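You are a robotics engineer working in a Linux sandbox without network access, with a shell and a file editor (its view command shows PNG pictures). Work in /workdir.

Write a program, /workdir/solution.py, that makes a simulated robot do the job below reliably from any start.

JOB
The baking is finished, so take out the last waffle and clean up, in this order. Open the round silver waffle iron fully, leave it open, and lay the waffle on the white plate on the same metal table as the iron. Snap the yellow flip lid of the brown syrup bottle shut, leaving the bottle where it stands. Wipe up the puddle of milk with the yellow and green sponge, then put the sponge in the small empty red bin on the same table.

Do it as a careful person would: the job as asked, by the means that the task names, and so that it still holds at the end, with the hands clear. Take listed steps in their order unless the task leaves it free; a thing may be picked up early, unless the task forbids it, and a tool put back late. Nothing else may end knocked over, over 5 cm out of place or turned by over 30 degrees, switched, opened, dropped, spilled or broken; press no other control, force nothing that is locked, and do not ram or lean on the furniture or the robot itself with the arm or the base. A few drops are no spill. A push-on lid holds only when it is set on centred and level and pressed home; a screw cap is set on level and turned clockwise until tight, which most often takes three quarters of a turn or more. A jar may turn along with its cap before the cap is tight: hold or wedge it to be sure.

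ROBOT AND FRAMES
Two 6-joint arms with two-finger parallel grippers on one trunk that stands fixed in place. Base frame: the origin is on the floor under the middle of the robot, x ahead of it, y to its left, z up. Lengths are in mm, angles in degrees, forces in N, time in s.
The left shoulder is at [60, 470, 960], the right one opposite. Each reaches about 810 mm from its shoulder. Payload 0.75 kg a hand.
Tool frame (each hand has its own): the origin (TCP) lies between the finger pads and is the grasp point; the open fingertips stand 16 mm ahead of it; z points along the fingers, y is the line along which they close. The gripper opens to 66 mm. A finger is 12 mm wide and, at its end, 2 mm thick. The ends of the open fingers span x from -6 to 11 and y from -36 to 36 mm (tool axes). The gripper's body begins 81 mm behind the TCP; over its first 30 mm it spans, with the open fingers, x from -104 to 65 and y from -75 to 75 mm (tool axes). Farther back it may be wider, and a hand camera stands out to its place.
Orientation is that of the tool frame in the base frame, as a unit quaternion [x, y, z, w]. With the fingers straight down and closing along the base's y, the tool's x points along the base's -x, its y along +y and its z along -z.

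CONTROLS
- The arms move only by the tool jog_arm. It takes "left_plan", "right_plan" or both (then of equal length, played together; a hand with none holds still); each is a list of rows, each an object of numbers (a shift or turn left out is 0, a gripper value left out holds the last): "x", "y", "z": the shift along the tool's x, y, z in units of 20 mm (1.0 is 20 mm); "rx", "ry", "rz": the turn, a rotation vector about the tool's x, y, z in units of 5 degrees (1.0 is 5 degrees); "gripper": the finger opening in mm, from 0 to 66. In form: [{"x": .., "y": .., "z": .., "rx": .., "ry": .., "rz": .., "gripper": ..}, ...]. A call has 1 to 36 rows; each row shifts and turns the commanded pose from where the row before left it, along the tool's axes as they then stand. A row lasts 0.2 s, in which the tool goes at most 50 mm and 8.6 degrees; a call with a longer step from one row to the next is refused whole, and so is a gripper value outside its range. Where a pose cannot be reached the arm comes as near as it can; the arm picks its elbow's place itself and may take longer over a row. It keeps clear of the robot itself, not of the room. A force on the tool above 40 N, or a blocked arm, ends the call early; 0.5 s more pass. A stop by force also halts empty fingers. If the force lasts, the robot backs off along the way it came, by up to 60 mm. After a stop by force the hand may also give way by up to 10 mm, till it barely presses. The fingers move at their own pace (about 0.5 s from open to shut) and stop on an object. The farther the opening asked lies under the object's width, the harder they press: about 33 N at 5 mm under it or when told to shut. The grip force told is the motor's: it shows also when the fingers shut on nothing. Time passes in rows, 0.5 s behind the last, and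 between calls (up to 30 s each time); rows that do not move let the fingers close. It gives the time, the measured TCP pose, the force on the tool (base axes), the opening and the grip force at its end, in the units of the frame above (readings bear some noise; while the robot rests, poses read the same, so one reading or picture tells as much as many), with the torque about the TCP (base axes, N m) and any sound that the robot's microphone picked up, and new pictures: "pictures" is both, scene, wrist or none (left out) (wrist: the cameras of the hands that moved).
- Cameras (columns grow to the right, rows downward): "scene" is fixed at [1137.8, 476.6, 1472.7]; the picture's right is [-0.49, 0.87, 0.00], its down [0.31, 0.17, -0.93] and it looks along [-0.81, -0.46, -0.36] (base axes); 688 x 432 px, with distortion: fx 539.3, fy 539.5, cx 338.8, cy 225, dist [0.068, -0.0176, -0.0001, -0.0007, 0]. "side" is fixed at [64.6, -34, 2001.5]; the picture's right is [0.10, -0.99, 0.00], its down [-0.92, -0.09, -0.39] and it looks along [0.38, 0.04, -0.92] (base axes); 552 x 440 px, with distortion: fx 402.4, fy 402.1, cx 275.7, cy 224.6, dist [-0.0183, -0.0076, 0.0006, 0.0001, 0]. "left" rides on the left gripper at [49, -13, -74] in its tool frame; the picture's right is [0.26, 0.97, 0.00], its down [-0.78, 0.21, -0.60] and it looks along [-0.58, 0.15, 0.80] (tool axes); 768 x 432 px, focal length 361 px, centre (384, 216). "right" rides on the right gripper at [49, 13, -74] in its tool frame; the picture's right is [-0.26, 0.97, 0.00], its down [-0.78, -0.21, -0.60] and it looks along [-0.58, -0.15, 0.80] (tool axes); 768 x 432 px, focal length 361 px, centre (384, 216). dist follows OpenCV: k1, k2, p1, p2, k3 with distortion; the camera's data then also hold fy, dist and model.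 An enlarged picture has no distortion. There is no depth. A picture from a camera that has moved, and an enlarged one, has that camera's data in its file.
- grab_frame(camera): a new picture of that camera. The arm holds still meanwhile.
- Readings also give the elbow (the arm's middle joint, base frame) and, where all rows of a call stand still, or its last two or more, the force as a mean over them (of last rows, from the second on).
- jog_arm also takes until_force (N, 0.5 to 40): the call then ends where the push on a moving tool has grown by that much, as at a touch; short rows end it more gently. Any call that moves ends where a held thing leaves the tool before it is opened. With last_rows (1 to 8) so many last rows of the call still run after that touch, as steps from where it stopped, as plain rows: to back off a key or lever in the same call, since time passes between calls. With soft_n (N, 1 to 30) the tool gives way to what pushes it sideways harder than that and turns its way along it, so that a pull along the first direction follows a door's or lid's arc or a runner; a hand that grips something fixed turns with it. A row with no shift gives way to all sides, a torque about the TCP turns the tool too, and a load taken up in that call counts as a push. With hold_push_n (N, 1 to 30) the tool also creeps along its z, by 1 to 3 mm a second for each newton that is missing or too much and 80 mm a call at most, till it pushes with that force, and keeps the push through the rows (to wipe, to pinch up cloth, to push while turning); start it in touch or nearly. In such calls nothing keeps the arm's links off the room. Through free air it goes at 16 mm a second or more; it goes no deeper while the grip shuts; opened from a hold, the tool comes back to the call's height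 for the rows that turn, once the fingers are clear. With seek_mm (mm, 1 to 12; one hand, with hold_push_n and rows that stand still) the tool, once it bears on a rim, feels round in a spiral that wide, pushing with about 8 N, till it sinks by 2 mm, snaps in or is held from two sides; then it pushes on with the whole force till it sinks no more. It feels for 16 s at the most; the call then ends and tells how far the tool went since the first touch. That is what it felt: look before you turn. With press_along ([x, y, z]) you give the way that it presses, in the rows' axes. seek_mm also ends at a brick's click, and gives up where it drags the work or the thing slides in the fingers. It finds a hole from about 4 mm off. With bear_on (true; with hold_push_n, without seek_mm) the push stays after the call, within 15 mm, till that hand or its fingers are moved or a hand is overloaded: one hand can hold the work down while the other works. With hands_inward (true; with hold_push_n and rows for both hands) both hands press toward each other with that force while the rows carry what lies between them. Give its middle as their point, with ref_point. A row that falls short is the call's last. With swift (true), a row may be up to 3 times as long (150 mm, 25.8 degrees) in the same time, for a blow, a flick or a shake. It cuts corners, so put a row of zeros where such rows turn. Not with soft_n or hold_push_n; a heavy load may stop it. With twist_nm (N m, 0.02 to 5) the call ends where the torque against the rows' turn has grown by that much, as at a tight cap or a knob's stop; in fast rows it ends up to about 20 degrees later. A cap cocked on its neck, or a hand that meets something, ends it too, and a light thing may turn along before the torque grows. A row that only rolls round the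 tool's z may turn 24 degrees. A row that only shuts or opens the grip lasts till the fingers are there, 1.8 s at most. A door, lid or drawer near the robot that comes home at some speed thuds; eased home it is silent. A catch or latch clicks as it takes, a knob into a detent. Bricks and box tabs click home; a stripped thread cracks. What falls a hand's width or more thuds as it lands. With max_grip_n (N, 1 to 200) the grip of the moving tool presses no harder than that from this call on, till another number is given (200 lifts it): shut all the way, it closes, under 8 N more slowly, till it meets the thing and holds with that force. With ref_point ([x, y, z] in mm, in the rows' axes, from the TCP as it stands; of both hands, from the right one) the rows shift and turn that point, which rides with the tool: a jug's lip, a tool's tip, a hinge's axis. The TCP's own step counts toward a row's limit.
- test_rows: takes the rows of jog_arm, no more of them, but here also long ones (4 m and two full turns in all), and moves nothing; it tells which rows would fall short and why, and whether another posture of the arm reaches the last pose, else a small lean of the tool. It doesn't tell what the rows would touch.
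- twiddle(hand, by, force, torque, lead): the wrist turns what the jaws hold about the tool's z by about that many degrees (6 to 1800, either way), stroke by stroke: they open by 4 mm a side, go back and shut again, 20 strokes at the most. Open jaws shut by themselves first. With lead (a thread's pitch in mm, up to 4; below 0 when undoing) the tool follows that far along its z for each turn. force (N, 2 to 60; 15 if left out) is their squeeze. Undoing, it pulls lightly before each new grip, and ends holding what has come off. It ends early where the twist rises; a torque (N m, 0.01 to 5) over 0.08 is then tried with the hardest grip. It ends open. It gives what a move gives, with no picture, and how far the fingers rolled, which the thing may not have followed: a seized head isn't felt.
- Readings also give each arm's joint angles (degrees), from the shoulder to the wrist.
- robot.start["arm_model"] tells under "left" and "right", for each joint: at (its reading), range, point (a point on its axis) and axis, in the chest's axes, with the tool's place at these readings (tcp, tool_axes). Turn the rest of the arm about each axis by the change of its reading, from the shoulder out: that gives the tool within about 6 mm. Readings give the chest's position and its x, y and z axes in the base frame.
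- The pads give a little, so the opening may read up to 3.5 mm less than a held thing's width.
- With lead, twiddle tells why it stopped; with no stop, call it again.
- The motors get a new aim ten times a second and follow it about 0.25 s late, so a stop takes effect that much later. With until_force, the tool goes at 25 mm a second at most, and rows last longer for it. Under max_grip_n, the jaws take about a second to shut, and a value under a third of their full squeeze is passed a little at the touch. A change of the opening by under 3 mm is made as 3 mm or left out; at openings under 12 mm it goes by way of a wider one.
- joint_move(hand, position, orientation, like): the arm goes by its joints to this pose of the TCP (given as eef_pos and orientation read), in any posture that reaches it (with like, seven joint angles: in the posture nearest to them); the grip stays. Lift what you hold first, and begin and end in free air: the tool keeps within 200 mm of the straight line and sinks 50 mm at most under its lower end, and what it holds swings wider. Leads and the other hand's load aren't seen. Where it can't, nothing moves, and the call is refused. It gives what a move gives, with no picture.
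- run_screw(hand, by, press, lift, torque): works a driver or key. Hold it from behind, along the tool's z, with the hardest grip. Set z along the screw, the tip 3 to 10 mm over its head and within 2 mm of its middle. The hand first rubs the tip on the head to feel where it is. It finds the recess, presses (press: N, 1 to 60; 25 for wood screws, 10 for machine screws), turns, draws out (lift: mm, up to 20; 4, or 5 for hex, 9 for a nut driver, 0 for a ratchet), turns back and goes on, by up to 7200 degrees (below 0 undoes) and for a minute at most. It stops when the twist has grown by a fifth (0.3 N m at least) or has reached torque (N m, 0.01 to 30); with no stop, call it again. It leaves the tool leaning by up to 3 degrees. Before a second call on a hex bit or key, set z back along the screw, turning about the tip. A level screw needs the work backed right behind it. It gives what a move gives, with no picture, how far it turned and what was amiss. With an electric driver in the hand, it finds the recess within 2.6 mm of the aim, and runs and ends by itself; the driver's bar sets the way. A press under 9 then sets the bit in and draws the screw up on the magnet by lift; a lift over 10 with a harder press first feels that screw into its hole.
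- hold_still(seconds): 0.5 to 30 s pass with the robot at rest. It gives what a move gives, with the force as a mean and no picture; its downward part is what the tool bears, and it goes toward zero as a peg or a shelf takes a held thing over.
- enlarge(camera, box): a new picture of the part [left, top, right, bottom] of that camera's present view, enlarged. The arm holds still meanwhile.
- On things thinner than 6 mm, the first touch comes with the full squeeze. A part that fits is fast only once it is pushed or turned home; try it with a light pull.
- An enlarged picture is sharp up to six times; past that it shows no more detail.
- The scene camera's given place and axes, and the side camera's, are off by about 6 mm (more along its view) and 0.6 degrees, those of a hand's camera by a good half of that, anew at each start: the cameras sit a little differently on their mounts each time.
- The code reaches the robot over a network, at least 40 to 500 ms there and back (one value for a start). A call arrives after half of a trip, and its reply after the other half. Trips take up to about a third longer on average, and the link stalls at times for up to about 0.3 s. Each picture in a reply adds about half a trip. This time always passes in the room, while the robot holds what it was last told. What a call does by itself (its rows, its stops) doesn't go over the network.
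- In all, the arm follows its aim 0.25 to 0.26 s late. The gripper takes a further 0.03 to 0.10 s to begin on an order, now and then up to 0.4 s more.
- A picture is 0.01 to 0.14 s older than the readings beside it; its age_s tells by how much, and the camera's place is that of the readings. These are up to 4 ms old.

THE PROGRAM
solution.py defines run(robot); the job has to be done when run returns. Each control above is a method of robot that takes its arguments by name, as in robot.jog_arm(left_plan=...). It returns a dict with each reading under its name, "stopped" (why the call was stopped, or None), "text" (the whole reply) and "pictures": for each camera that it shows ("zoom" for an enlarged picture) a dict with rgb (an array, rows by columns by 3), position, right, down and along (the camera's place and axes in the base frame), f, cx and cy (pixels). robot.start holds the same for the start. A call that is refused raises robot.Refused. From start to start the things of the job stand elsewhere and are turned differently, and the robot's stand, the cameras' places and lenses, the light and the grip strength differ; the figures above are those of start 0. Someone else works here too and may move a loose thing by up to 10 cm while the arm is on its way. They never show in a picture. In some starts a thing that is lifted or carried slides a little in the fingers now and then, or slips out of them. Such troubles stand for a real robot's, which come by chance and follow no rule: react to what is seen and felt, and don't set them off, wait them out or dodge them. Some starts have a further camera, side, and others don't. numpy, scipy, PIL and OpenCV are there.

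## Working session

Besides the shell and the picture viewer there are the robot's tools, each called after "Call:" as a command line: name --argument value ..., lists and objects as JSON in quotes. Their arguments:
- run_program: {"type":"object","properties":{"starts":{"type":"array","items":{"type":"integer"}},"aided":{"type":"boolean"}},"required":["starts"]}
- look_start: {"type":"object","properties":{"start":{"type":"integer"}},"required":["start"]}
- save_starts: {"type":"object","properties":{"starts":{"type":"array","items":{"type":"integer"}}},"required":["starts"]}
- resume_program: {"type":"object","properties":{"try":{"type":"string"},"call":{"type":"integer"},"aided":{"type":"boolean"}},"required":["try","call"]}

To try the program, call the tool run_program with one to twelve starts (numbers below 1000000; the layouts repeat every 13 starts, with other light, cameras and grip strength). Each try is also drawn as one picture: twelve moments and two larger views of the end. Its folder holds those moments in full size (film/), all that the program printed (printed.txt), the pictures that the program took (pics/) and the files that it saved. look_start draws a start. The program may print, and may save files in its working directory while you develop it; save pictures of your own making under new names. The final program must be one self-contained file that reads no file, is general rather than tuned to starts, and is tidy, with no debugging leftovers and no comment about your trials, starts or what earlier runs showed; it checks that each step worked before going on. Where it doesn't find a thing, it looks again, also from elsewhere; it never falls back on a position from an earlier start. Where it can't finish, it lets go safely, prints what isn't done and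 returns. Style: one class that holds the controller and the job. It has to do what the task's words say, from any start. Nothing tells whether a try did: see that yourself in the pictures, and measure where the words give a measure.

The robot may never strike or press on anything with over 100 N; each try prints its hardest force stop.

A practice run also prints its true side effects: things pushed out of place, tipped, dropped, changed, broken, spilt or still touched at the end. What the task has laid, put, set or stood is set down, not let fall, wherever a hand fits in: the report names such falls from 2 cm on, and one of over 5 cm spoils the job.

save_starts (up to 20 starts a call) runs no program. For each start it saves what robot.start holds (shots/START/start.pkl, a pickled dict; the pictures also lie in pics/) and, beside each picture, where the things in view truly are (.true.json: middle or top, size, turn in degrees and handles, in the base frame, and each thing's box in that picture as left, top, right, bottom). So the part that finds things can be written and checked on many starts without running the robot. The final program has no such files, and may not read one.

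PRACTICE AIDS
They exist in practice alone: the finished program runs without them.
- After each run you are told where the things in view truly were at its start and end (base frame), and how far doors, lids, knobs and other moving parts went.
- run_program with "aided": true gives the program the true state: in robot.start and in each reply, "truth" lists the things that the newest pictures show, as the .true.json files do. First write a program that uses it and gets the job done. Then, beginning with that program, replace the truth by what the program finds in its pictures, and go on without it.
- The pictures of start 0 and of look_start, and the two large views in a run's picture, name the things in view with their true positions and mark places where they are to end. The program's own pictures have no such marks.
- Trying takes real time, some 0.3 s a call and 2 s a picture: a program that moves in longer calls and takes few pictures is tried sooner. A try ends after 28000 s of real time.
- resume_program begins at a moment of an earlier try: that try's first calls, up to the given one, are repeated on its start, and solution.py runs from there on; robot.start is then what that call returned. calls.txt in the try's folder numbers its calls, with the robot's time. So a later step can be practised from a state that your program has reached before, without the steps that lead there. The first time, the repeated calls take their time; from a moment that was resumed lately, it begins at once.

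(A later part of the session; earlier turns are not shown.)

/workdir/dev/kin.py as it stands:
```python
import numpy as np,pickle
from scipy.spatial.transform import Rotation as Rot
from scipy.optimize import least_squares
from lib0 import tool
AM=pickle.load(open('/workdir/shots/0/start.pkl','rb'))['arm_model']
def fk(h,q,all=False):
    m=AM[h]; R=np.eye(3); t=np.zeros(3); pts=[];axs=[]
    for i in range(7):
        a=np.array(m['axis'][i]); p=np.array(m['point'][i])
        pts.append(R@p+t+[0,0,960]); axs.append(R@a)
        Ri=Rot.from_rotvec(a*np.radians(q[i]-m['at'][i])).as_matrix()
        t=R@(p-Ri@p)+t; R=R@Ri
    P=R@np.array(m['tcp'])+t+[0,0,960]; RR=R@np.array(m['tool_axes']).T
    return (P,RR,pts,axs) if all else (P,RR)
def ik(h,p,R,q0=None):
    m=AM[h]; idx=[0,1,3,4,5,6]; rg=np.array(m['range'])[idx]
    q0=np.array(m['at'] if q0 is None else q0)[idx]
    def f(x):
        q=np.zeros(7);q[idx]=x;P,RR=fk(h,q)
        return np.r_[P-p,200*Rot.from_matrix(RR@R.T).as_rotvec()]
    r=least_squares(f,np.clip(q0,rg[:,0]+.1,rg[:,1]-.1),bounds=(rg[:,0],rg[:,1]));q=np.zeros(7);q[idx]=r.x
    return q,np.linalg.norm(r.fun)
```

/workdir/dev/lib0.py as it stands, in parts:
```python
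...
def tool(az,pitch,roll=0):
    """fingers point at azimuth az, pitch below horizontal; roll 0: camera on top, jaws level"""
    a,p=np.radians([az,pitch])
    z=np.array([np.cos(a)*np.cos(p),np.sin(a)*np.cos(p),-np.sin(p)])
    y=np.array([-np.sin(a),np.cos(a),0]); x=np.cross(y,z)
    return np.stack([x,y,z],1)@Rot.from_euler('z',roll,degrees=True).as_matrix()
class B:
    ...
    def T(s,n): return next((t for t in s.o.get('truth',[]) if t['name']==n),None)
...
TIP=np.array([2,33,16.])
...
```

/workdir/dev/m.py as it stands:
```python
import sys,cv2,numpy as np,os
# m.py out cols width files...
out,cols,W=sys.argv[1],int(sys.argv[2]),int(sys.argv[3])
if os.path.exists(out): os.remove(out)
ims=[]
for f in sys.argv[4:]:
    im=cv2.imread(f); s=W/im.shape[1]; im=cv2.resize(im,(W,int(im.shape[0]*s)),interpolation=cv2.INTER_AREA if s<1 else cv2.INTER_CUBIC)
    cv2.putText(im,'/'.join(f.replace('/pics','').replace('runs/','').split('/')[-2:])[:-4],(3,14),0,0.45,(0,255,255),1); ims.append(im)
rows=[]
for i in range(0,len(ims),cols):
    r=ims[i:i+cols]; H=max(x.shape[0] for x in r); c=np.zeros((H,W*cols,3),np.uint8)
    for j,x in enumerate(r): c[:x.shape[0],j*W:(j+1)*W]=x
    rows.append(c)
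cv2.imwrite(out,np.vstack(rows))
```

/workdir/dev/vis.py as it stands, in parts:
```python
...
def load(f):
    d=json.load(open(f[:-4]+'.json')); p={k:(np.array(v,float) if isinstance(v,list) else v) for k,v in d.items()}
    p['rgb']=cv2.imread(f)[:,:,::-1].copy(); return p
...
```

View /workdir/view/a.png

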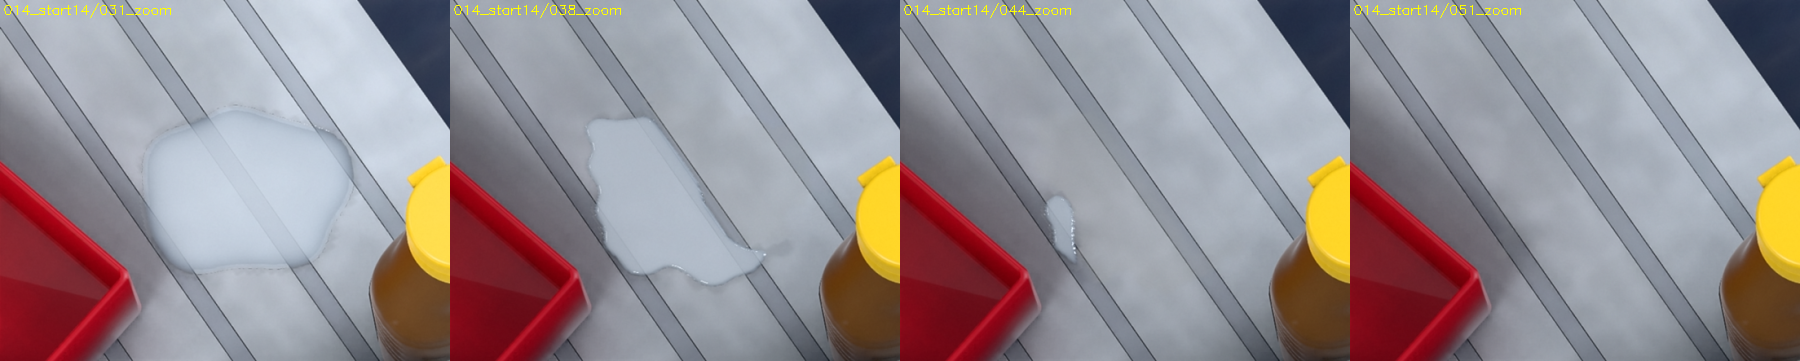

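```bash
cd /workdir && cat > dev/e4.py <<'E'
def run(robot):
    b=B(robot); log=[]
    b.say=lambda *a,**k:None
    def go(h,p,R,pic=False,**k):
        o=b.go(h,p,R,**k,**({'pictures':'wrist'} if pic else {}))
        log.append(dict(h=h,cmd=b.cmd[h],o={k:v for k,v in o.items() if k!='text'}))
    h='right'; T=np.array([2.5,0,16])
    go(h,[280,-340,1150],tool(15,90),1)
    go(h,[280,-220,1150],tool(15,90),1)
    go(h,[280,-100,1150],tool(15,90),1)
    I=np.array(b.T('waffle iron lid')['pivot']); Bo=np.array(b.T('maple flavour bottle')['centre']); S=b.T('sponge'); Bi=np.array(b.T('small bin')['centre'])
    go(h,[310,I[1]+10,1030],tool(5,40,-90),1)
    go(h,[300,I[1]+10,1010],tool(5,12,-90),1)
    go(h,[325,I[1]+20,980],tool(5,12,-90),1)
    go(h,[250,I[1],1130],tool(25,60,-60))
    go(h,[300,Bo[1]+20,1130],tool(0,90),1)
    go(h,[335,Bo[1]+10,1090],tool(0,90),1)
    C=np.array(S['corners']); e=max([C[1]-C[0],C[2]-C[1]],key=lambda v:np.hypot(*v[:2])); az=(np.degrees(np.arctan2(e[1],e[0]))+70)%180-70
    c=np.array(S['centre'])
    go(h,[330,c[1],1120],tool(az,90))
    go(h,np.r_[(c-60*tool(az,0)[:,2])[:2],980],tool(az,80),1)
    go(h,np.r_[(c-20*tool(az,0)[:,2])[:2],930],tool(az,80),1)
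    go(h,[330,c[1],1100],tool(15,90))
    go(h,[330,Bo[1]-110,1020],tool(15,90),1)
    go(h,[Bi[0]-60,Bi[1],1020],tool(15,90),1)
    for d in ([0,0,20],[0,0,5],[0,0,5],[0,0,0],[0,0,-5],[0,0,-5],[0,0,-5],[0,0,-5],[0,0,-5],[0,0,-5],[0,0,0],[5,0,0],[5,0,0],[5,0,0],[-5,0,0],[-5,0,0],[-5,0,0],[0,5,0],[0,5,0],[0,5,0],[0,-5,0],[0,-5,0],[0,-5,0]):
        go(h,b.cmd[h][0]+d,None)
    h='left'
    go(h,[280,280,1150],tool(-15,90),1)
    go(h,[280,100,1150],tool(-15,90),1)
    pickle.dump(dict(start=robot.start,log=log),open('log.pkl','wb'))
E
cat dev/lib0.py dev/e4.py > solution.py
```

```text
(no output)
```

Call:
run_program --starts '[2,4,7,10,16,21]' --aided true

```text
start 2: the program ran to its end; ended at 51 s after 40 calls; force stops 0; side effects: sponge was laid on the spill, not wiped over it; picture: runs/015_start2/film.png
truly, at the start (base frame, mm): waffle iron lid middle [480.0, -100.0, 925.0], turned to -0.0 degrees (shut 0.0, open 100.0); side plate middle [392.0, 193.0, 860.0], turned 168.0 degrees; maple flavour bottle flip lid middle [340.0, -164.0, 1037.0], turned to 70.0 degrees (shut 0.0, open 150.0); sponge middle [355.0, -348.0, 866.0]; red bin top [505.0, -310.0, 854.0], turned -90.0 degrees; maple flavour bottle middle [340.0, -180.0, 933.0], turned 0.0 degrees; small bin middle [505.0, -310.0, 878.0], turned -90.0 degrees
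truly, at the end (base frame, mm): waffle iron lid middle [480.0, -100.0, 925.0], turned to -0.0 degrees (shut 0.0, open 100.0); side plate middle [392.0, 193.0, 860.0], turned 168.0 degrees; maple flavour bottle flip lid middle [340.0, -164.0, 1037.0], turned to 70.0 degrees (shut 0.0, open 150.0); sponge middle [355.0, -348.0, 866.0]; red bin top [505.0, -310.0, 854.0], turned -90.0 degrees; small bin middle [505.0, -310.0, 878.0], turned -90.0 degrees; maple flavour bottle middle [340.0, -180.0, 933.0], turned 0.0 degrees; browning dial middle [490.0, -100.0, 954.0], turned to 0.0 degrees (shut 0.0, open 240.0); waffle iron middle [484.0, -100.0, 876.0], turned -90.0 degrees; paper towel middle [728.0, -290.0, 850.0], its own corners [[558.0, -180.0, 850.0], [558.0, -400.0, 850.0], [898.0, -400.0, 850.0], [898.0, -180.0, 850.0]], 100% lying open; front pull cord middle [485.0, -1.0, 860.0]; rear pull cord middle [491.0, 9.0, 865.0]; waffle iron cord middle [756.0, -74.0, 862.0]; lid pull block middle [630.0, 40.0, 868.0], turned -90.0 degrees; paper towel middle [754.0, -69.0, 851.0], its own corners [[560.0, 66.0, 851.0], [560.0, -204.0, 851.0], [949.0, -203.0, 850.0], [946.0, 66.0, 854.0]], 100% lying open
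truly, parts that move: waffle iron lid turns from 0 (shut) to 100 (open) degrees: -0 at the start, -0 to -0 on the way, -0 at the end; maple flavour bottle flip lid turns from 0 (shut) to 150 (open) degrees: 70 at the start, 70 to 70 on the way, 70 at the end; browning dial turns from 0 (shut) to 240 (open) degrees: 0 at the start, 0 to 0 on the way, 0 at the end

start 4: the program ran to its end; ended at 49 s after 40 calls; force stops 0; side effects: sponge was laid on the spill, not wiped over it; picture: runs/015_start4/film.png
truly, at the start (base frame, mm): waffle iron lid middle [480.0, -100.0, 925.0], turned to -0.0 degrees (shut 0.0, open 100.0); side plate middle [395.0, 70.0, 860.0], turned -90.0 degrees; maple flavour bottle flip lid middle [340.0, -164.0, 1037.0], turned to 70.0 degrees (shut 0.0, open 150.0); sponge middle [361.0, -354.0, 866.0]; red bin top [505.0, -310.0, 854.0], turned -90.0 degrees; maple flavour bottle middle [340.0, -180.0, 933.0], turned 0.0 degrees; small bin middle [505.0, -310.0, 878.0], turned -90.0 degrees
truly, at the end (base frame, mm): waffle iron lid middle [480.0, -100.0, 925.0], turned to -0.0 degrees (shut 0.0, open 100.0); side plate middle [395.0, 70.0, 860.0], turned -90.0 degrees; maple flavour bottle flip lid middle [340.0, -164.0, 1037.0], turned to 70.0 degrees (shut 0.0, open 150.0); sponge middle [361.0, -354.0, 866.0]; red bin top [505.0, -310.0, 854.0], turned -90.0 degrees; small bin middle [505.0, -310.0, 878.0], turned -90.0 degrees; maple flavour bottle middle [340.0, -180.0, 933.0], turned 0.0 degrees; browning dial middle [490.0, -100.0, 954.0], turned to 0.0 degrees (shut 0.0, open 240.0); waffle iron middle [484.0, -100.0, 876.0], turned -90.0 degrees; paper towel middle [728.0, -290.0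, 850.0], its own corners [[558.0, -180.0, 850.0], [558.0, -400.0, 850.0], [898.0, -400.0, 850.0], [898.0, -180.0, 850.0]], 100% lying open; front pull cord middle [488.0, 7.0, 865.0]; rear pull cord middle [488.0, 10.0, 868.0]; waffle iron cord middle [756.0, -74.0, 862.0]; lid pull block middle [630.0, 40.0, 868.0], turned -90.0 degrees; paper towel middle [754.0, -69.0, 851.0], its own corners [[560.0, 66.0, 852.0], [560.0, -204.0, 851.0], [949.0, -203.0, 850.0], [946.0, 66.0, 854.0]], 100% lying open
truly, parts that move: waffle iron lid turns from 0 (shut) to 100 (open) degrees: -0 at the start, -0 to -0 on the way, -0 at the end; maple flavour bottle flip lid turns from 0 (shut) to 150 (open) degrees: 70 at the start, 70 to 70 on the way, 70 at the end; browning dial turns from 0 (shut) to 240 (open) degrees: 0 at the start, 0 to 0 on the way, 0 at the end

start 7: the program ran to its end; ended at 46 s after 40 calls; force stops 0; side effects: sponge was laid on the spill, not wiped over it; picture: runs/015_start7/film.png
truly, at the start (base frame, mm): waffle iron lid middle [480.0, -100.0, 925.0], turned to -0.0 degrees (shut 0.0, open 100.0); side plate middle [395.0, 70.0, 860.0], turned -90.0 degrees; maple flavour bottle flip lid middle [340.0, -164.0, 1037.0], turned to 70.0 degrees (shut 0.0, open 150.0); sponge middle [354.0, -355.0, 866.0]; red bin top [505.0, -310.0, 854.0], turned -90.0 degrees; maple flavour bottle middle [340.0, -180.0, 933.0], turned 0.0 degrees; small bin middle [505.0, -310.0, 878.0], turned -90.0 degrees
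truly, at the end (base frame, mm): waffle iron lid middle [480.0, -100.0, 925.0], turned to -0.0 degrees (shut 0.0, open 100.0); side plate middle [395.0, 70.0, 860.0], turned -90.0 degrees; maple flavour bottle flip lid middle [340.0, -164.0, 1037.0], turned to 70.0 degrees (shut 0.0, open 150.0); sponge middle [354.0, -355.0, 866.0]; red bin top [505.0, -310.0, 854.0], turned -90.0 degrees; small bin middle [505.0, -310.0, 878.0], turned -90.0 degrees; maple flavour bottle middle [340.0, -180.0, 933.0], turned 0.0 degrees; browning dial middle [490.0, -100.0, 954.0], turned to 0.0 degrees (shut 0.0, open 240.0); waffle iron middle [484.0, -100.0, 876.0], turned -90.0 degrees; paper towel middle [728.0, -290.0, 850.0], its own corners [[558.0, -180.0, 850.0], [558.0, -400.0, 850.0], [898.0, -400.0, 850.0], [898.0, -180.0, 850.0]], 100% lying open; front pull cord middle [488.0, 7.0, 865.0]; rear pull cord middle [488.0, 10.0, 868.0]; waffle iron cord middle [756.0, -74.0, 862.0]; lid pull block middle [630.0, 40.0, 868.0], turned -90.0 degrees; paper towel middle [754.0, -69.0, 851.0], its own corners [[560.0, 66.0, 852.0], [560.0, -204.0, 851.0], [949.0, -203.0, 850.0], [946.0, 66.0, 854.0]], 100% lying open
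truly, parts that move: waffle iron lid turns from 0 (shut) to 100 (open) degrees: -0 at the start, -0 to -0 on the way, -0 at the end; maple flavour bottle flip lid turns from 0 (shut) to 150 (open) degrees: 70 at the start, 70 to 70 on the way, 70 at the end; browning dial turns from 0 (shut) to 240 (open) degrees: 0 at the start, 0 to 0 on the way, 0 at the end

start 10: the program ran to its end; ended at 55 s after 40 calls; force stops 0; side effects: sponge was laid on the spill, not wiped over it; picture: runs/015_start10/film.png
truly, at the start (base frame, mm): waffle iron lid middle [480.0, -150.0, 925.0], turned to -0.0 degrees (shut 0.0, open 100.0); side plate middle [374.0, 98.0, 860.0], turned 3.0 degrees; maple flavour bottle flip lid middle [340.0, -214.0, 1037.0], turned to 70.0 degrees (shut 0.0, open 150.0); sponge middle [360.0, -397.0, 866.0]; red bin top [505.0, -360.0, 854.0], turned -90.0 degrees; maple flavour bottle middle [340.0, -230.0, 933.0], turned 0.0 degrees; small bin middle [505.0, -360.0, 878.0], turned -90.0 degrees; browning dial middle [490.0, -150.0, 954.0], turned to 0.0 degrees (shut 0.0, open 240.0); skewer fork middle [632.0, 624.0, 871.0], turned -91.0 degrees
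truly, at the end (base frame, mm): waffle iron lid middle [480.0, -150.0, 925.0], turned to -0.0 degrees (shut 0.0, open 100.0); side plate middle [374.0, 98.0, 860.0], turned 3.0 degrees; maple flavour bottle flip lid middle [340.0, -214.0, 1037.0], turned to 70.0 degrees (shut 0.0, open 150.0); sponge middle [360.0, -397.0, 866.0]; red bin top [505.0, -360.0, 854.0], turned -90.0 degrees; small bin middle [505.0, -360.0, 878.0], turned -90.0 degrees; maple flavour bottle middle [340.0, -230.0, 933.0], turned 0.0 degrees; browning dial middle [490.0, -150.0, 954.0], turned to 0.0 degrees (shut 0.0, open 240.0); waffle iron middle [484.0, -150.0, 876.0], turned -90.0 degrees; paper towel middle [728.0, -340.0, 850.0], its own corners [[558.0, -230.0, 850.0], [558.0, -450.0, 850.0], [898.0, -450.0, 850.0], [898.0, -230.0, 850.0]], 100% lying open; front pull cord middle [485.0, -51.0, 860.0]; rear pull cord middle [491.0, -41.0, 865.0]; waffle iron cord middle [756.0, -124.0, 862.0]; lid pull block middle [630.0, -10.0, 868.0], turned -90.0 degrees; paper towel middle [754.0, -119.0, 851.0], its own corners [[560.0, 16.0, 851.0], [560.0, -254.0, 851.0], [949.0, -253.0, 850.0], [946.0, 16.0, 854.0]], 100% lying open
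truly, parts that move: waffle iron lid turns from 0 (shut) to 100 (open) degrees: -0 at the start, -0 to -0 on the way, -0 at the end; maple flavour bottle flip lid turns from 0 (shut) to 150 (open) degrees: 70 at the start, 70 to 70 on the way, 70 at the end; browning dial turns from 0 (shut) to 240 (open) degrees: 0 at the start, 0 to 0 on the way, 0 at the end

start 16: the program ran to its end; ended at 55 s after 40 calls; force stops 0; side effects: sponge was laid on the spill, not wiped over it; picture: runs/015_start16/film.png
truly, at the start (base frame, mm): waffle iron lid middle [480.0, -100.0, 925.0], turned to -0.0 degrees (shut 0.0, open 100.0); side plate middle [414.0, 192.0, 860.0], turned -152.0 degrees; maple flavour bottle flip lid middle [340.0, -164.0, 1037.0], turned to 70.0 degrees (shut 0.0, open 150.0); sponge middle [353.0, -369.0, 866.0]; red bin top [496.0, -324.0, 854.0], turned 2.0 degrees; maple flavour bottle middle [340.0, -180.0, 933.0], turned 0.0 degrees; small bin middle [496.0, -324.0, 878.0], turned 2.0 degrees
truly, at the end (base frame, mm): waffle iron lid middle [480.0, -100.0, 925.0], turned to -0.0 degrees (shut 0.0, open 100.0); side plate middle [414.0, 192.0, 860.0], turned -152.0 degrees; maple flavour bottle flip lid middle [340.0, -164.0, 1037.0], turned to 70.0 degrees (shut 0.0, open 150.0); sponge middle [353.0, -369.0, 866.0]; red bin top [496.0, -324.0, 854.0], turned 2.0 degrees; small bin middle [496.0, -324.0, 878.0], turned 2.0 degrees; maple flavour bottle middle [340.0, -180.0, 933.0], turned 0.0 degrees; browning dial middle [490.0, -100.0, 954.0], turned to 0.0 degrees (shut 0.0, open 240.0); waffle iron middle [484.0, -100.0, 876.0], turned -90.0 degrees; paper towel middle [728.0, -290.0,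 850.0], its own corners [[558.0, -180.0, 850.0], [558.0, -400.0, 850.0], [898.0, -400.0, 850.0], [898.0, -180.0, 850.0]], 100% lying open; front pull cord middle [485.0, -1.0, 860.0]; rear pull cord middle [491.0, 9.0, 865.0]; waffle iron cord middle [756.0, -74.0, 862.0]; lid pull block middle [630.0, 40.0, 868.0], turned -90.0 degrees; paper towel middle [754.0, -69.0, 851.0], its own corners [[560.0, 66.0, 851.0], [560.0, -204.0, 851.0], [949.0, -203.0, 850.0], [946.0, 66.0, 854.0]], 100% lying open
truly, parts that move: waffle iron lid turns from 0 (shut) to 100 (open) degrees: -0 at the start, -0 to -0 on the way, -0 at the end; maple flavour bottle flip lid turns from 0 (shut) to 150 (open) degrees: 70 at the start, 70 to 70 on the way, 70 at the end; browning dial turns from 0 (shut) to 240 (open) degrees: 0 at the start, 0 to 0 on the way, 0 at the end

start 21: the program ran to its end; ended at 53 s after 40 calls; force stops 0; side effects: sponge was laid on the spill, not wiped over it; picture: runs/015_start21/film.png
truly, at the start (base frame, mm): waffle iron lid middle [480.0, -100.0, 925.0], turned to -0.0 degrees (shut 0.0, open 100.0); side plate middle [385.0, 133.0, 860.0], turned -84.0 degrees; maple flavour bottle flip lid middle [340.0, -164.0, 1037.0], turned to 70.0 degrees (shut 0.0, open 150.0); sponge middle [370.0, -360.0, 866.0]; red bin top [505.0, -310.0, 854.0], turned -90.0 degrees; maple flavour bottle middle [340.0, -180.0, 933.0], turned 0.0 degrees; small bin middle [505.0, -310.0, 878.0], turned -90.0 degrees
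truly, at the end (base frame, mm): waffle iron lid middle [480.0, -100.0, 925.0], turned to -0.0 degrees (shut 0.0, open 100.0); side plate middle [385.0, 133.0, 860.0], turned -84.0 degrees; maple flavour bottle flip lid middle [340.0, -164.0, 1037.0], turned to 70.0 degrees (shut 0.0, open 150.0); sponge middle [370.0, -360.0, 866.0]; red bin top [505.0, -310.0, 854.0], turned -90.0 degrees; small bin middle [505.0, -310.0, 878.0], turned -90.0 degrees; maple flavour bottle middle [340.0, -180.0, 933.0], turned 0.0 degrees; browning dial middle [490.0, -100.0, 954.0], turned to 0.0 degrees (shut 0.0, open 240.0); waffle iron middle [484.0, -100.0, 876.0], turned -90.0 degrees; paper towel middle [728.0, -290.0, 850.0], its own corners [[558.0, -180.0, 850.0], [558.0, -400.0, 850.0], [898.0, -400.0, 850.0], [898.0, -180.0, 850.0]], 100% lying open; front pull cord middle [485.0, -1.0, 860.0]; rear pull cord middle [491.0, 9.0, 865.0]; waffle iron cord middle [756.0, -74.0, 862.0]; lid pull block middle [630.0, 40.0, 868.0], turned -90.0 degrees; paper towel middle [754.0, -69.0, 851.0], its own corners [[560.0, 66.0, 851.0], [560.0, -204.0, 851.0], [949.0, -203.0, 850.0], [946.0, 66.0, 854.0]], 100% lying open
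truly, parts that move: waffle iron lid turns from 0 (shut) to 100 (open) degrees: -0 at the start, -0 to -0 on the way, -0 at the end; maple flavour bottle flip lid turns from 0 (shut) to 150 (open) degrees: 70 at the start, 70 to 70 on the way, 70 at the end; browning dial turns from 0 (shut) to 240 (open) degrees: 0 at the start, 0 to 0 on the way, 0 at the end
```

```bash
cd /workdir; ls runs/015_start2; python3 dev/m.py view/a.png 4 450 $(ls runs/015_start2/pics/*{right,left}.png | grep -v 000_)
```

```text
calls.txt
film
film.png
log.pkl
pics
printed.txt
solution.py
```

View /workdir/view/a.png

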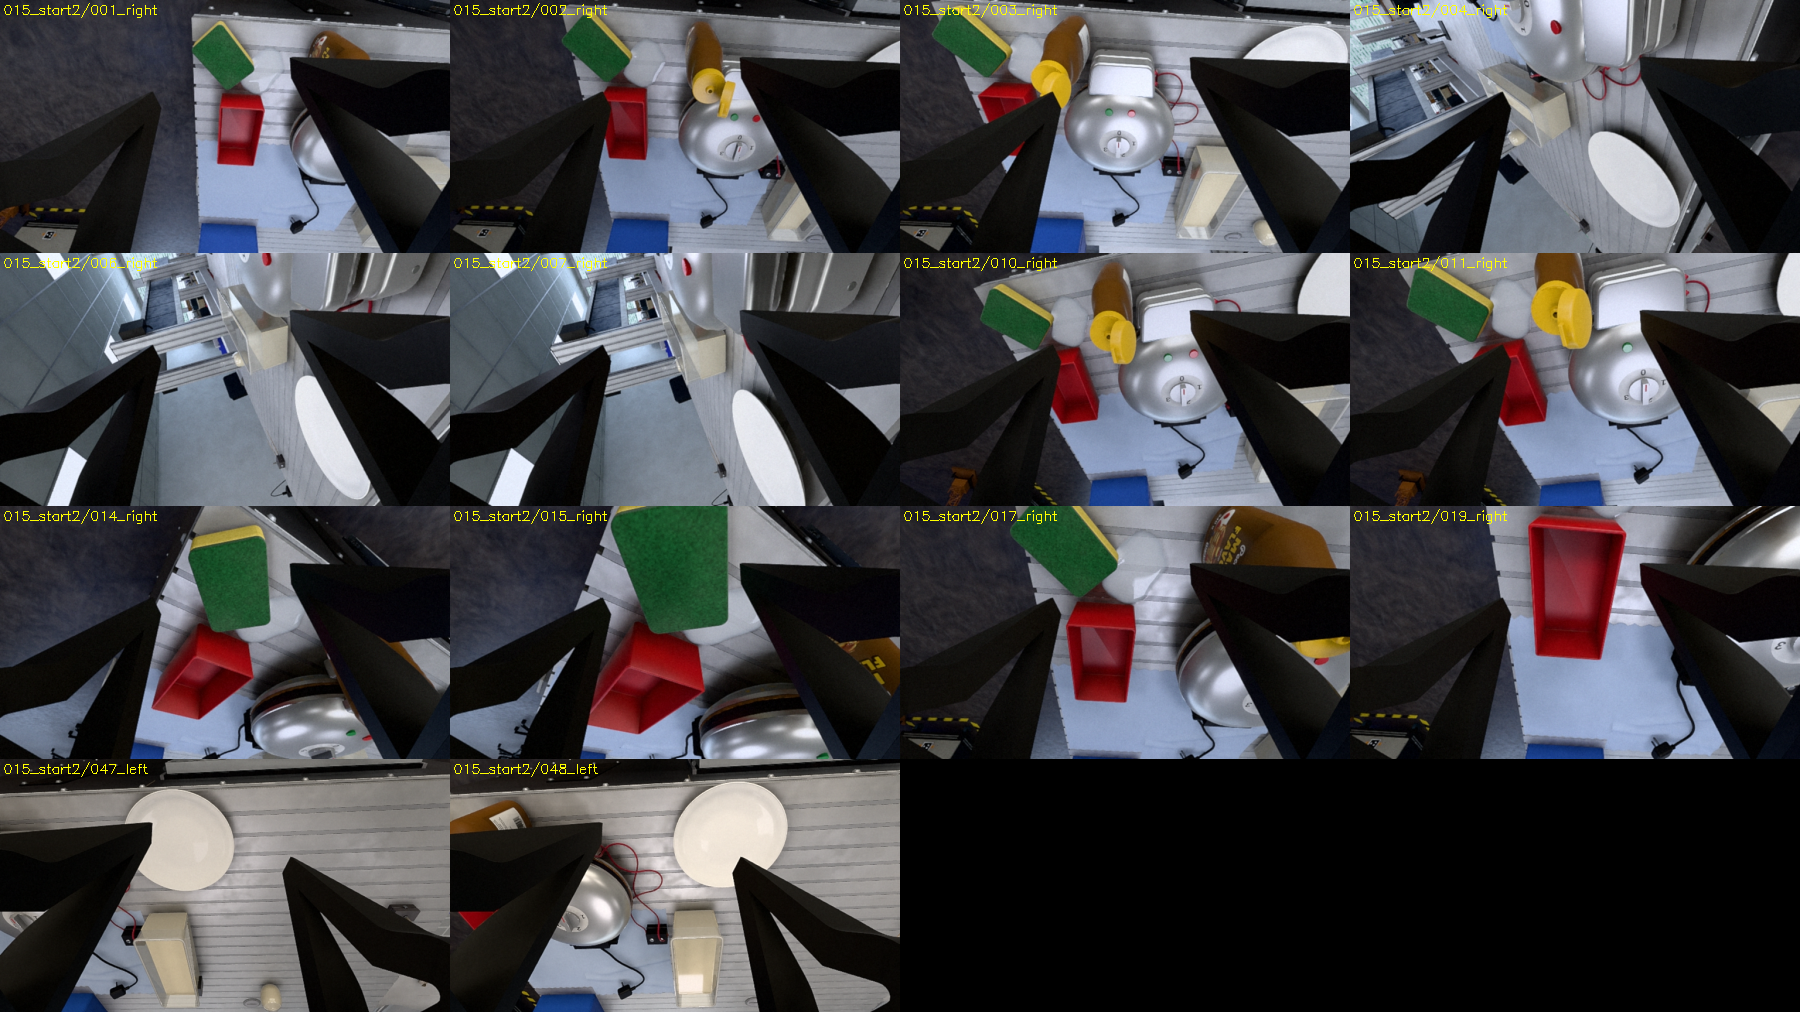

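```bash
cd /workdir
cat > dev/lag.py <<'E'
from kin import *
import kin,sys
for s in (2,10):
    D=pickle.load(open(f'../runs/015_start{s}/log.pkl','rb')); kin.AM=D['start']['arm_model']; qp=None
    for L in D['log'][:38] if s==2 else D['log'][:15]:
        h=L['h']; q=np.array(L['o'][h+'_joint angles']); qc,e=ik(h,*L['cmd'],q); i=[0,1,3,4,5,6]
        print('dq',(qc-qp)[i] if qp is not None else '','lag',(qc-q)[i],'e',np.array(L['o'][h+'_eef_pos'])-L['cmd'][0]); qp=qc
E
cd dev; python3 lag.py | sed 's/  */ /g'
```

```text
dq lag [ 0.2 0.6 -0.6 0.3 -0.6 0. ] e [-3.5 -4.2 0. ]
dq [ 18.1 14.7 -15. 0. 0.4 18.1] lag [-0.1 0.2 -0.3 0.4 -0.2 0. ] e [-0.8 -2.5 0.2]
dq [ 10.6 22.8 -31.3 0. 8.5 10.6] lag [ 0.1 -0.4 0.6 0.5 -0.6 0.3] e [ 1.6 -1.7 -0.1]
dq [ 15.9 -13.5 56.9 -53.6 -51.9 -42.5] lag [ 0.2 -2.4 0.8 -0.3 -0.9 -0. ] e [ 2.2 1.9 -13.7]
dq [ 7.8 7.2 13. -34.2 9.6 34.7] lag [ 0.4 0.2 0.4 -0.3 0.3 0.8] e [2. 0.4 2. ]
dq [-3.6 5.7 -1.8 -3.6 -2.8 4.1] lag [ 0.1 0. -0.6 -0. -0.4 0.6] e [ 0.3 -3.9 -1.9]
dq [ -6.2 -22.3 -27.5 68.9 7.3 -51.6] lag [-0.5 -2. -0.9 1.2 0.3 -0.5] e [ 1.6 4.6 -18.4]
dq [-20.9 11.2 -19.3 22.4 28.2 63.2] lag [-0.5 -0.2 -0.4 0.6 0.3 0.2] e [-0.4 1. -2.8]
dq [-4.8 1.4 6. -0. -7.3 -4.8] lag [-0.6 -0.1 0.8 0.4 -0.4 -0.5] e [-1.5 2.1 3.6]
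dq [-23.2 -20.9 19.1 -0. 1.8 -65.4] lag [-0.3 -1.6 0.5 0.3 0.3 -0.7] e [ 6.1 3.6 -5.2]
dq [ -9.8 -10.7 37.3 5.1 -35.4 -11.6] lag [-0.7 -0.9 0.5 0.6 -0.3 -1. ] e [ 0.4 1.6 -2. ]
dq [ 4. 11. 0.4 -0.1 -11.6 3.1] lag [ 0.2 0.9 0.3 0.3 -0.8 0. ] e [-0.1 -1.6 6. ]
dq [ 5.8 -0.8 -33.3 -5. 43.2 35.7] lag [ 0.2 0.4 -0.9 0.2 0.7 0.3] e [-0.3 -2.3 -2.1]
dq [ 9.4 5.6 9.5 0. -15.1 9.4] lag [-0.1 0.3 0.5 0.4 -0. -0.3] e [1.7 0.4 4. ]
dq [-11.1 17.4 -21.7 -0. 4.3 -11.1] lag [-0.2 0.5 -0.9 0.3 0.4 -0.4] e [-2.7 -0.4 -1.4]
dq [ 0. -0.2 -3.6 0. 3.8 0. ] lag [-0.2 0.2 -0.9 0.3 0.6 -0.3] e [-1.7 -0.5 -3.9]
dq [ 0. -0. -1. 0. 1. 0.] lag [-0.2 0.2 -0.6 0.3 0.4 -0.3] e [-1. -0.1 -2.5]
dq [ 0. 0. -1. 0. 1. 0.] lag [-0.2 0.1 -0.9 0.3 0.4 -0.3] e [-1.6 -0.4 -3.3]
dq [ 0. 0. 0. 0. -0. 0.] lag [-0.2 0.1 -0.8 0.3 0.3 -0.3] e [-1.5 -0.4 -3.1]
dq [-0. -0. 1. -0. -1. -0.] lag [-0.2 0.1 0.2 0.3 -0. -0.3] e [0.5 0.5 1.8]
dq [-0. 0. 1. -0. -1. -0.] lag [-0.2 0.1 0.3 0.3 -0.1 -0.3] e [0.3 0.5 2.2]
dq [-0. 0. 0.9 -0. -0.9 -0. ] lag [-0.2 0.1 0.3 0.3 -0.1 -0.3] e [0.4 0.4 2.1]
dq [-0. 0. 0.9 -0. -0.9 -0. ] lag [-0.1 0.1 0.4 0.3 -0.3 -0.3] e [0.5 0.4 3.1]
dq [-0. 0.1 0.9 -0. -0.9 -0. ] lag [-0.1 0.2 0.4 0.3 -0.2 -0.3] e [0.4 0.4 3.1]
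dq [-0. 0.1 0.9 -0. -0.9 -0. ] lag [-0.1 0.2 0.5 0.3 -0.3 -0.3] e [0.7 0.5 4.1]
dq [ 0. 0. 0. 0. -0. -0.] lag [-0.1 0.2 0.5 0.3 -0.2 -0.3] e [0.7 0.4 3.7]
dq [-0.3 0.9 -1.3 -0. 0.4 -0.3] lag [-0.2 0.3 -0.7 0.3 0.2 -0.3] e [-2.5 -0.7 -1.4]
dq [-0.3 0.9 -1.3 -0. 0.4 -0.3] lag [-0.2 0.4 -0.7 0.3 0.3 -0.3] e [-1.9 -0.5 -0.8]
dq [-0.2 0.9 -1.3 -0. 0.4 -0.2] lag [-0.2 0.4 -0.7 0.3 0.2 -0.4] e [-2.2 -0.2 -0.7]
dq [ 0.2 -0.9 1.3 0. -0.4 0.2] lag [ 0. -0.7 0.4 0.3 -0.1 -0.1] e [ 2.3 -0.8 -3.3]
dq [ 0.3 -0.9 1.3 0. -0.4 0.3] lag [ 0.2 -1.7 0.6 0.3 -0.1 0.2] e [ 3.8 -1.3 -9.3]
dq [ 0.3 -0.9 1.3 0. -0.4 0.3] lag [ 0.2 -2.1 0.7 0.3 -0.3 0.1] e [ 4.4 -0.9 -11.6]
dq [ 0.6 0.4 -0.5 0. 0.2 0.6] lag [ 0.2 -1.7 0. 0.3 -0.1 0.1] e [ 2.2 -1.6 -11.6]
dq [ 0.6 0.4 -0.6 0. 0.2 0.6] lag [ 0.2 -1.3 -0.5 0.3 0.1 0.1] e [ 0.5 -2.3 -11.8]
dq [ 0.6 0.4 -0.6 0. 0.2 0.6] lag [ 0.2 -0.8 -0.6 0.3 0.2 0.2] e [ 0.4 -2.7 -8.9]
dq [-0.6 -0.4 0.6 -0. -0.2 -0.6] lag [-0.2 -1.2 0.1 0.3 -0. -0.3] e [ 1.5 0.7 -8.5]
dq [-0.6 -0.4 0.6 -0. -0.2 -0.6] lag [-0.2 -1.6 0.3 0.3 -0. -0.4] e [ 2.4 1.5 -10.1]
dq [-0.6 -0.4 0.5 -0. -0.2 -0.6] lag [-0.1 -2. 0.4 0.3 -0.1 -0.3] e [ 2.7 1.3 -12.2]
dq lag [ 0.6 0.5 -0.1 0.2 -0.5 0.4] e [-1.3 -4.4 1.7]
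dq [ 18.1 14.7 -15. 0. 0.4 18.1] lag [-0.3 0.6 -0.6 0.5 -0.1 -0.2] e [-2.4 -3. 0.5]
dq [ 10.6 22.8 -31.3 0. 8.5 10.6] lag [-0.1 0.1 -1.5 0.5 0.9 0.1] e [ 0.8 0.1 -6.2]
dq [ 13.6 -22.1 67.7 -54.7 -54.9 -41.8] lag [-0.1 -2. 0.6 -0. -0.7 -0. ] e [ 0.9 2.8 -9.4]
dq [ 8.9 8.3 13.4 -35. 11.7 37.9] lag [ 0.4 0. 0.9 -0.4 0.2 0.7] e [3.1 1.4 3.1]
dq [-4. 6.4 -1.6 -4.5 -2.7 5.2] lag [-0.2 0.3 -0.5 -0.4 -0.6 0.6] e [-1. -3.6 0.3]
dq [ -7.4 -24.5 -29.2 72.7 6.6 -58.9] lag [-0.7 -1.5 -0.9 1.3 0.1 -0.4] e [ 0.7 3.2 -14.1]
dq [-23. 12.2 -18.7 21.5 27.5 60.6] lag [-0.6 0.2 -0.4 0.9 0.1 0.2] e [-1.1 -0.6 -0.4]
dq [-5. 2.2 5.1 -0. -7.3 -5. ] lag [-0.6 0.6 0.3 0.8 -0.6 -0.3] e [-2.3 -0.7 5.3]
dq [ -27.1 -16.8 12.7 -0.1 4.1 -104.2] lag [-0.4 -1.3 0.9 0.3 -0.4 -0.3] e [ 4.5 1.6 -1.4]
dq [-19.1 1.6 26.1 10.4 -29. -22.3] lag [-0. 1. 0.1 0.5 -0.5 0.1] e [-1.4 -1.4 5.7]
dq [ 7.9 5.5 4.7 0.6 -11.4 5.8] lag [ 0.2 0.6 0.3 0.5 -0.2 0.1] e [ 1.5 -2.5 4.9]
dq [ 11.2 -7.6 -26.5 -11. 36.6 78.5] lag [ 0.1 -0.2 -0.9 -0. 0.3 0.2] e [-0.8 -1. -6.2]
dq [ 10.6 4. 11.4 0. -15.4 10.6] lag [ 0.4 0.8 0.5 0.1 -1. 0.3] e [-0.7 -3. 7.1]
dq [ -9.8 18.8 -22.2 -0. 3.4 -9.8] lag [-0.1 0.8 -0.9 0.1 -0.2 -0.1] e [-5. -2. 0.8]
```

```bash
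cd /workdir && ls && ls dev runs view | head -120 && cat dev/lib0.py
```

```text
dev
pics
runs
shots
solution.py
start0
view
dev:
e1.py
e2.py
e3.py
e4.py
k1.py
kin.py
lag.py
lib0.py
m.py
mont.py
tab.py
vis.py

runs:
004_start14
004_start34
005_start34
006_start14
007_start34
008_start42
009_start42
010_start42
011_start42
012_start42
013_start14
014_start14
015_start10
015_start16
015_start2
015_start21
015_start4
015_start7

view:
a.png
scene_a.png
side_a.png
import numpy as np, cv2, pickle
from scipy.spatial.transform import Rotation as Rot
np.set_printoptions(precision=1,suppress=True,linewidth=200)
def proj(p,X):
    d=np.asarray(X,float)-p['position']
    z=d@p['along']; return np.stack([p['cx']+p['f']*(d@p['right'])/z,p['cy']+p['f']*(d@p['down'])/z],-1)
def tool(az,pitch,roll=0):
    """fingers point at azimuth az, pitch below horizontal; roll 0: camera on top, jaws level"""
    a,p=np.radians([az,pitch])
    z=np.array([np.cos(a)*np.cos(p),np.sin(a)*np.cos(p),-np.sin(p)])
    y=np.array([-np.sin(a),np.cos(a),0]); x=np.cross(y,z)
    return np.stack([x,y,z],1)@Rot.from_euler('z',roll,degrees=True).as_matrix()
class B:
    def __init__(s,robot):
        s.r=robot; s.o=dict(robot.start); s.cmd={h:s.pose(h) for h in('left','right')}
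        s.truth=robot.start.get('truth')
    def pose(s,h): return np.array(s.o[h+'_eef_pos'],float),Rot.from_quat(s.o[h+'_orientation']).as_matrix()
    def up(s,o):
        s.o.update(o); return o
    def T(s,n): return next((t for t in s.o.get('truth',[]) if t['name']==n),None)
    def rows(s,p0,R0,way,step,turn):
        rows=[]
        for p,R in way:
            p=np.array(p,float); rv=Rot.from_matrix(R0.T@R).as_rotvec()
            n=int(max(1,np.ceil(np.linalg.norm(p-p0)/step),np.ceil(np.degrees(np.linalg.norm(rv))/turn)))
            for i in range(n):
                Ri=R0@Rot.from_rotvec(rv*i/n).as_matrix(); d=Ri.T@(p-p0)/n/20; w=np.degrees(rv)/n/5
                rows.append(dict(zip(('x','y','z','rx','ry','rz'),map(float,[*d,*w]))))
            p0,R0=p,R
        return rows
    def path(s,h,way,step=35,turn=7,grip=None,tag='',**k):
        rows=s.rows(*s.cmd[h],way,step,turn)
        if grip is not None: rows[0]['gripper']=grip
        pics=k.pop('pictures',None)
        for i in range(0,len(rows),36):
            if pics and i+36>=len(rows): k['pictures']=pics
            o=s.up(s.r.jog_arm(**{h+'_plan':rows[i:i+36]},**k))
            if o['stopped']: break
        s.cmd[h]=(np.array(way[-1][0],float),way[-1][1])
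        s.say(h,tag)
        if o['stopped']: s.cmd[h]=s.pose(h)
        return o
    def go(s,h,p,R=None,**k): return s.path(h,[(p,s.cmd[h][1] if R is None else R)],**k)
    def grip(s,h,g,**k):
        o=s.up(s.r.jog_arm(**{h+'_plan':[{'gripper':g}]},**k)); s.say(h,'grip'); return o
    def say(s,h,tag=''):
        p,R=s.pose(h); c,C=s.cmd[h]; o=s.o
        print(f"{tag} t{o['time']:.0f} {h[0]} p{p} e{p-c} r{np.degrees(Rot.from_matrix(R@C.T).as_rotvec())} F{np.array(o[h+'_ft_force'])} g{o[h+'_opening']}/{o[h+'_gripper_force']}",o['stopped'] or '',o.get('sound',''))
    def zoom(s,cam,X,w):
        p=s.r.start['pictures'][cam] if cam in('scene','side') and cam in s.r.start.get('pictures',{}) else s.r.grab_frame(camera=cam)['pictures'][cam]
        c=proj(p,X); r=w*p['f']/np.linalg.norm(np.array(X)-p['position']); H,W=p['rgb'].shape[:2]
        o=s.r.enlarge(camera=cam,box=[max(0,int(c[0]-r)),max(0,int(c[1]-r*H/W)),min(W,int(c[0]+r)),min(H,int(c[1]+r*H/W))])
        if 'truth' in o: s.o['truth']=o['truth']
        return o['pictures']['zoom']
TIP=np.array([2,33,16.])
def W(b):
    w=b.T('waffle'); L=b.T('waffle iron lid')
    print('    W',w and (w['centre'],w['top_z'],[c[2] for c in w['corners']]),'lid',L and (L['now'],L['pivot'][:2]))
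```

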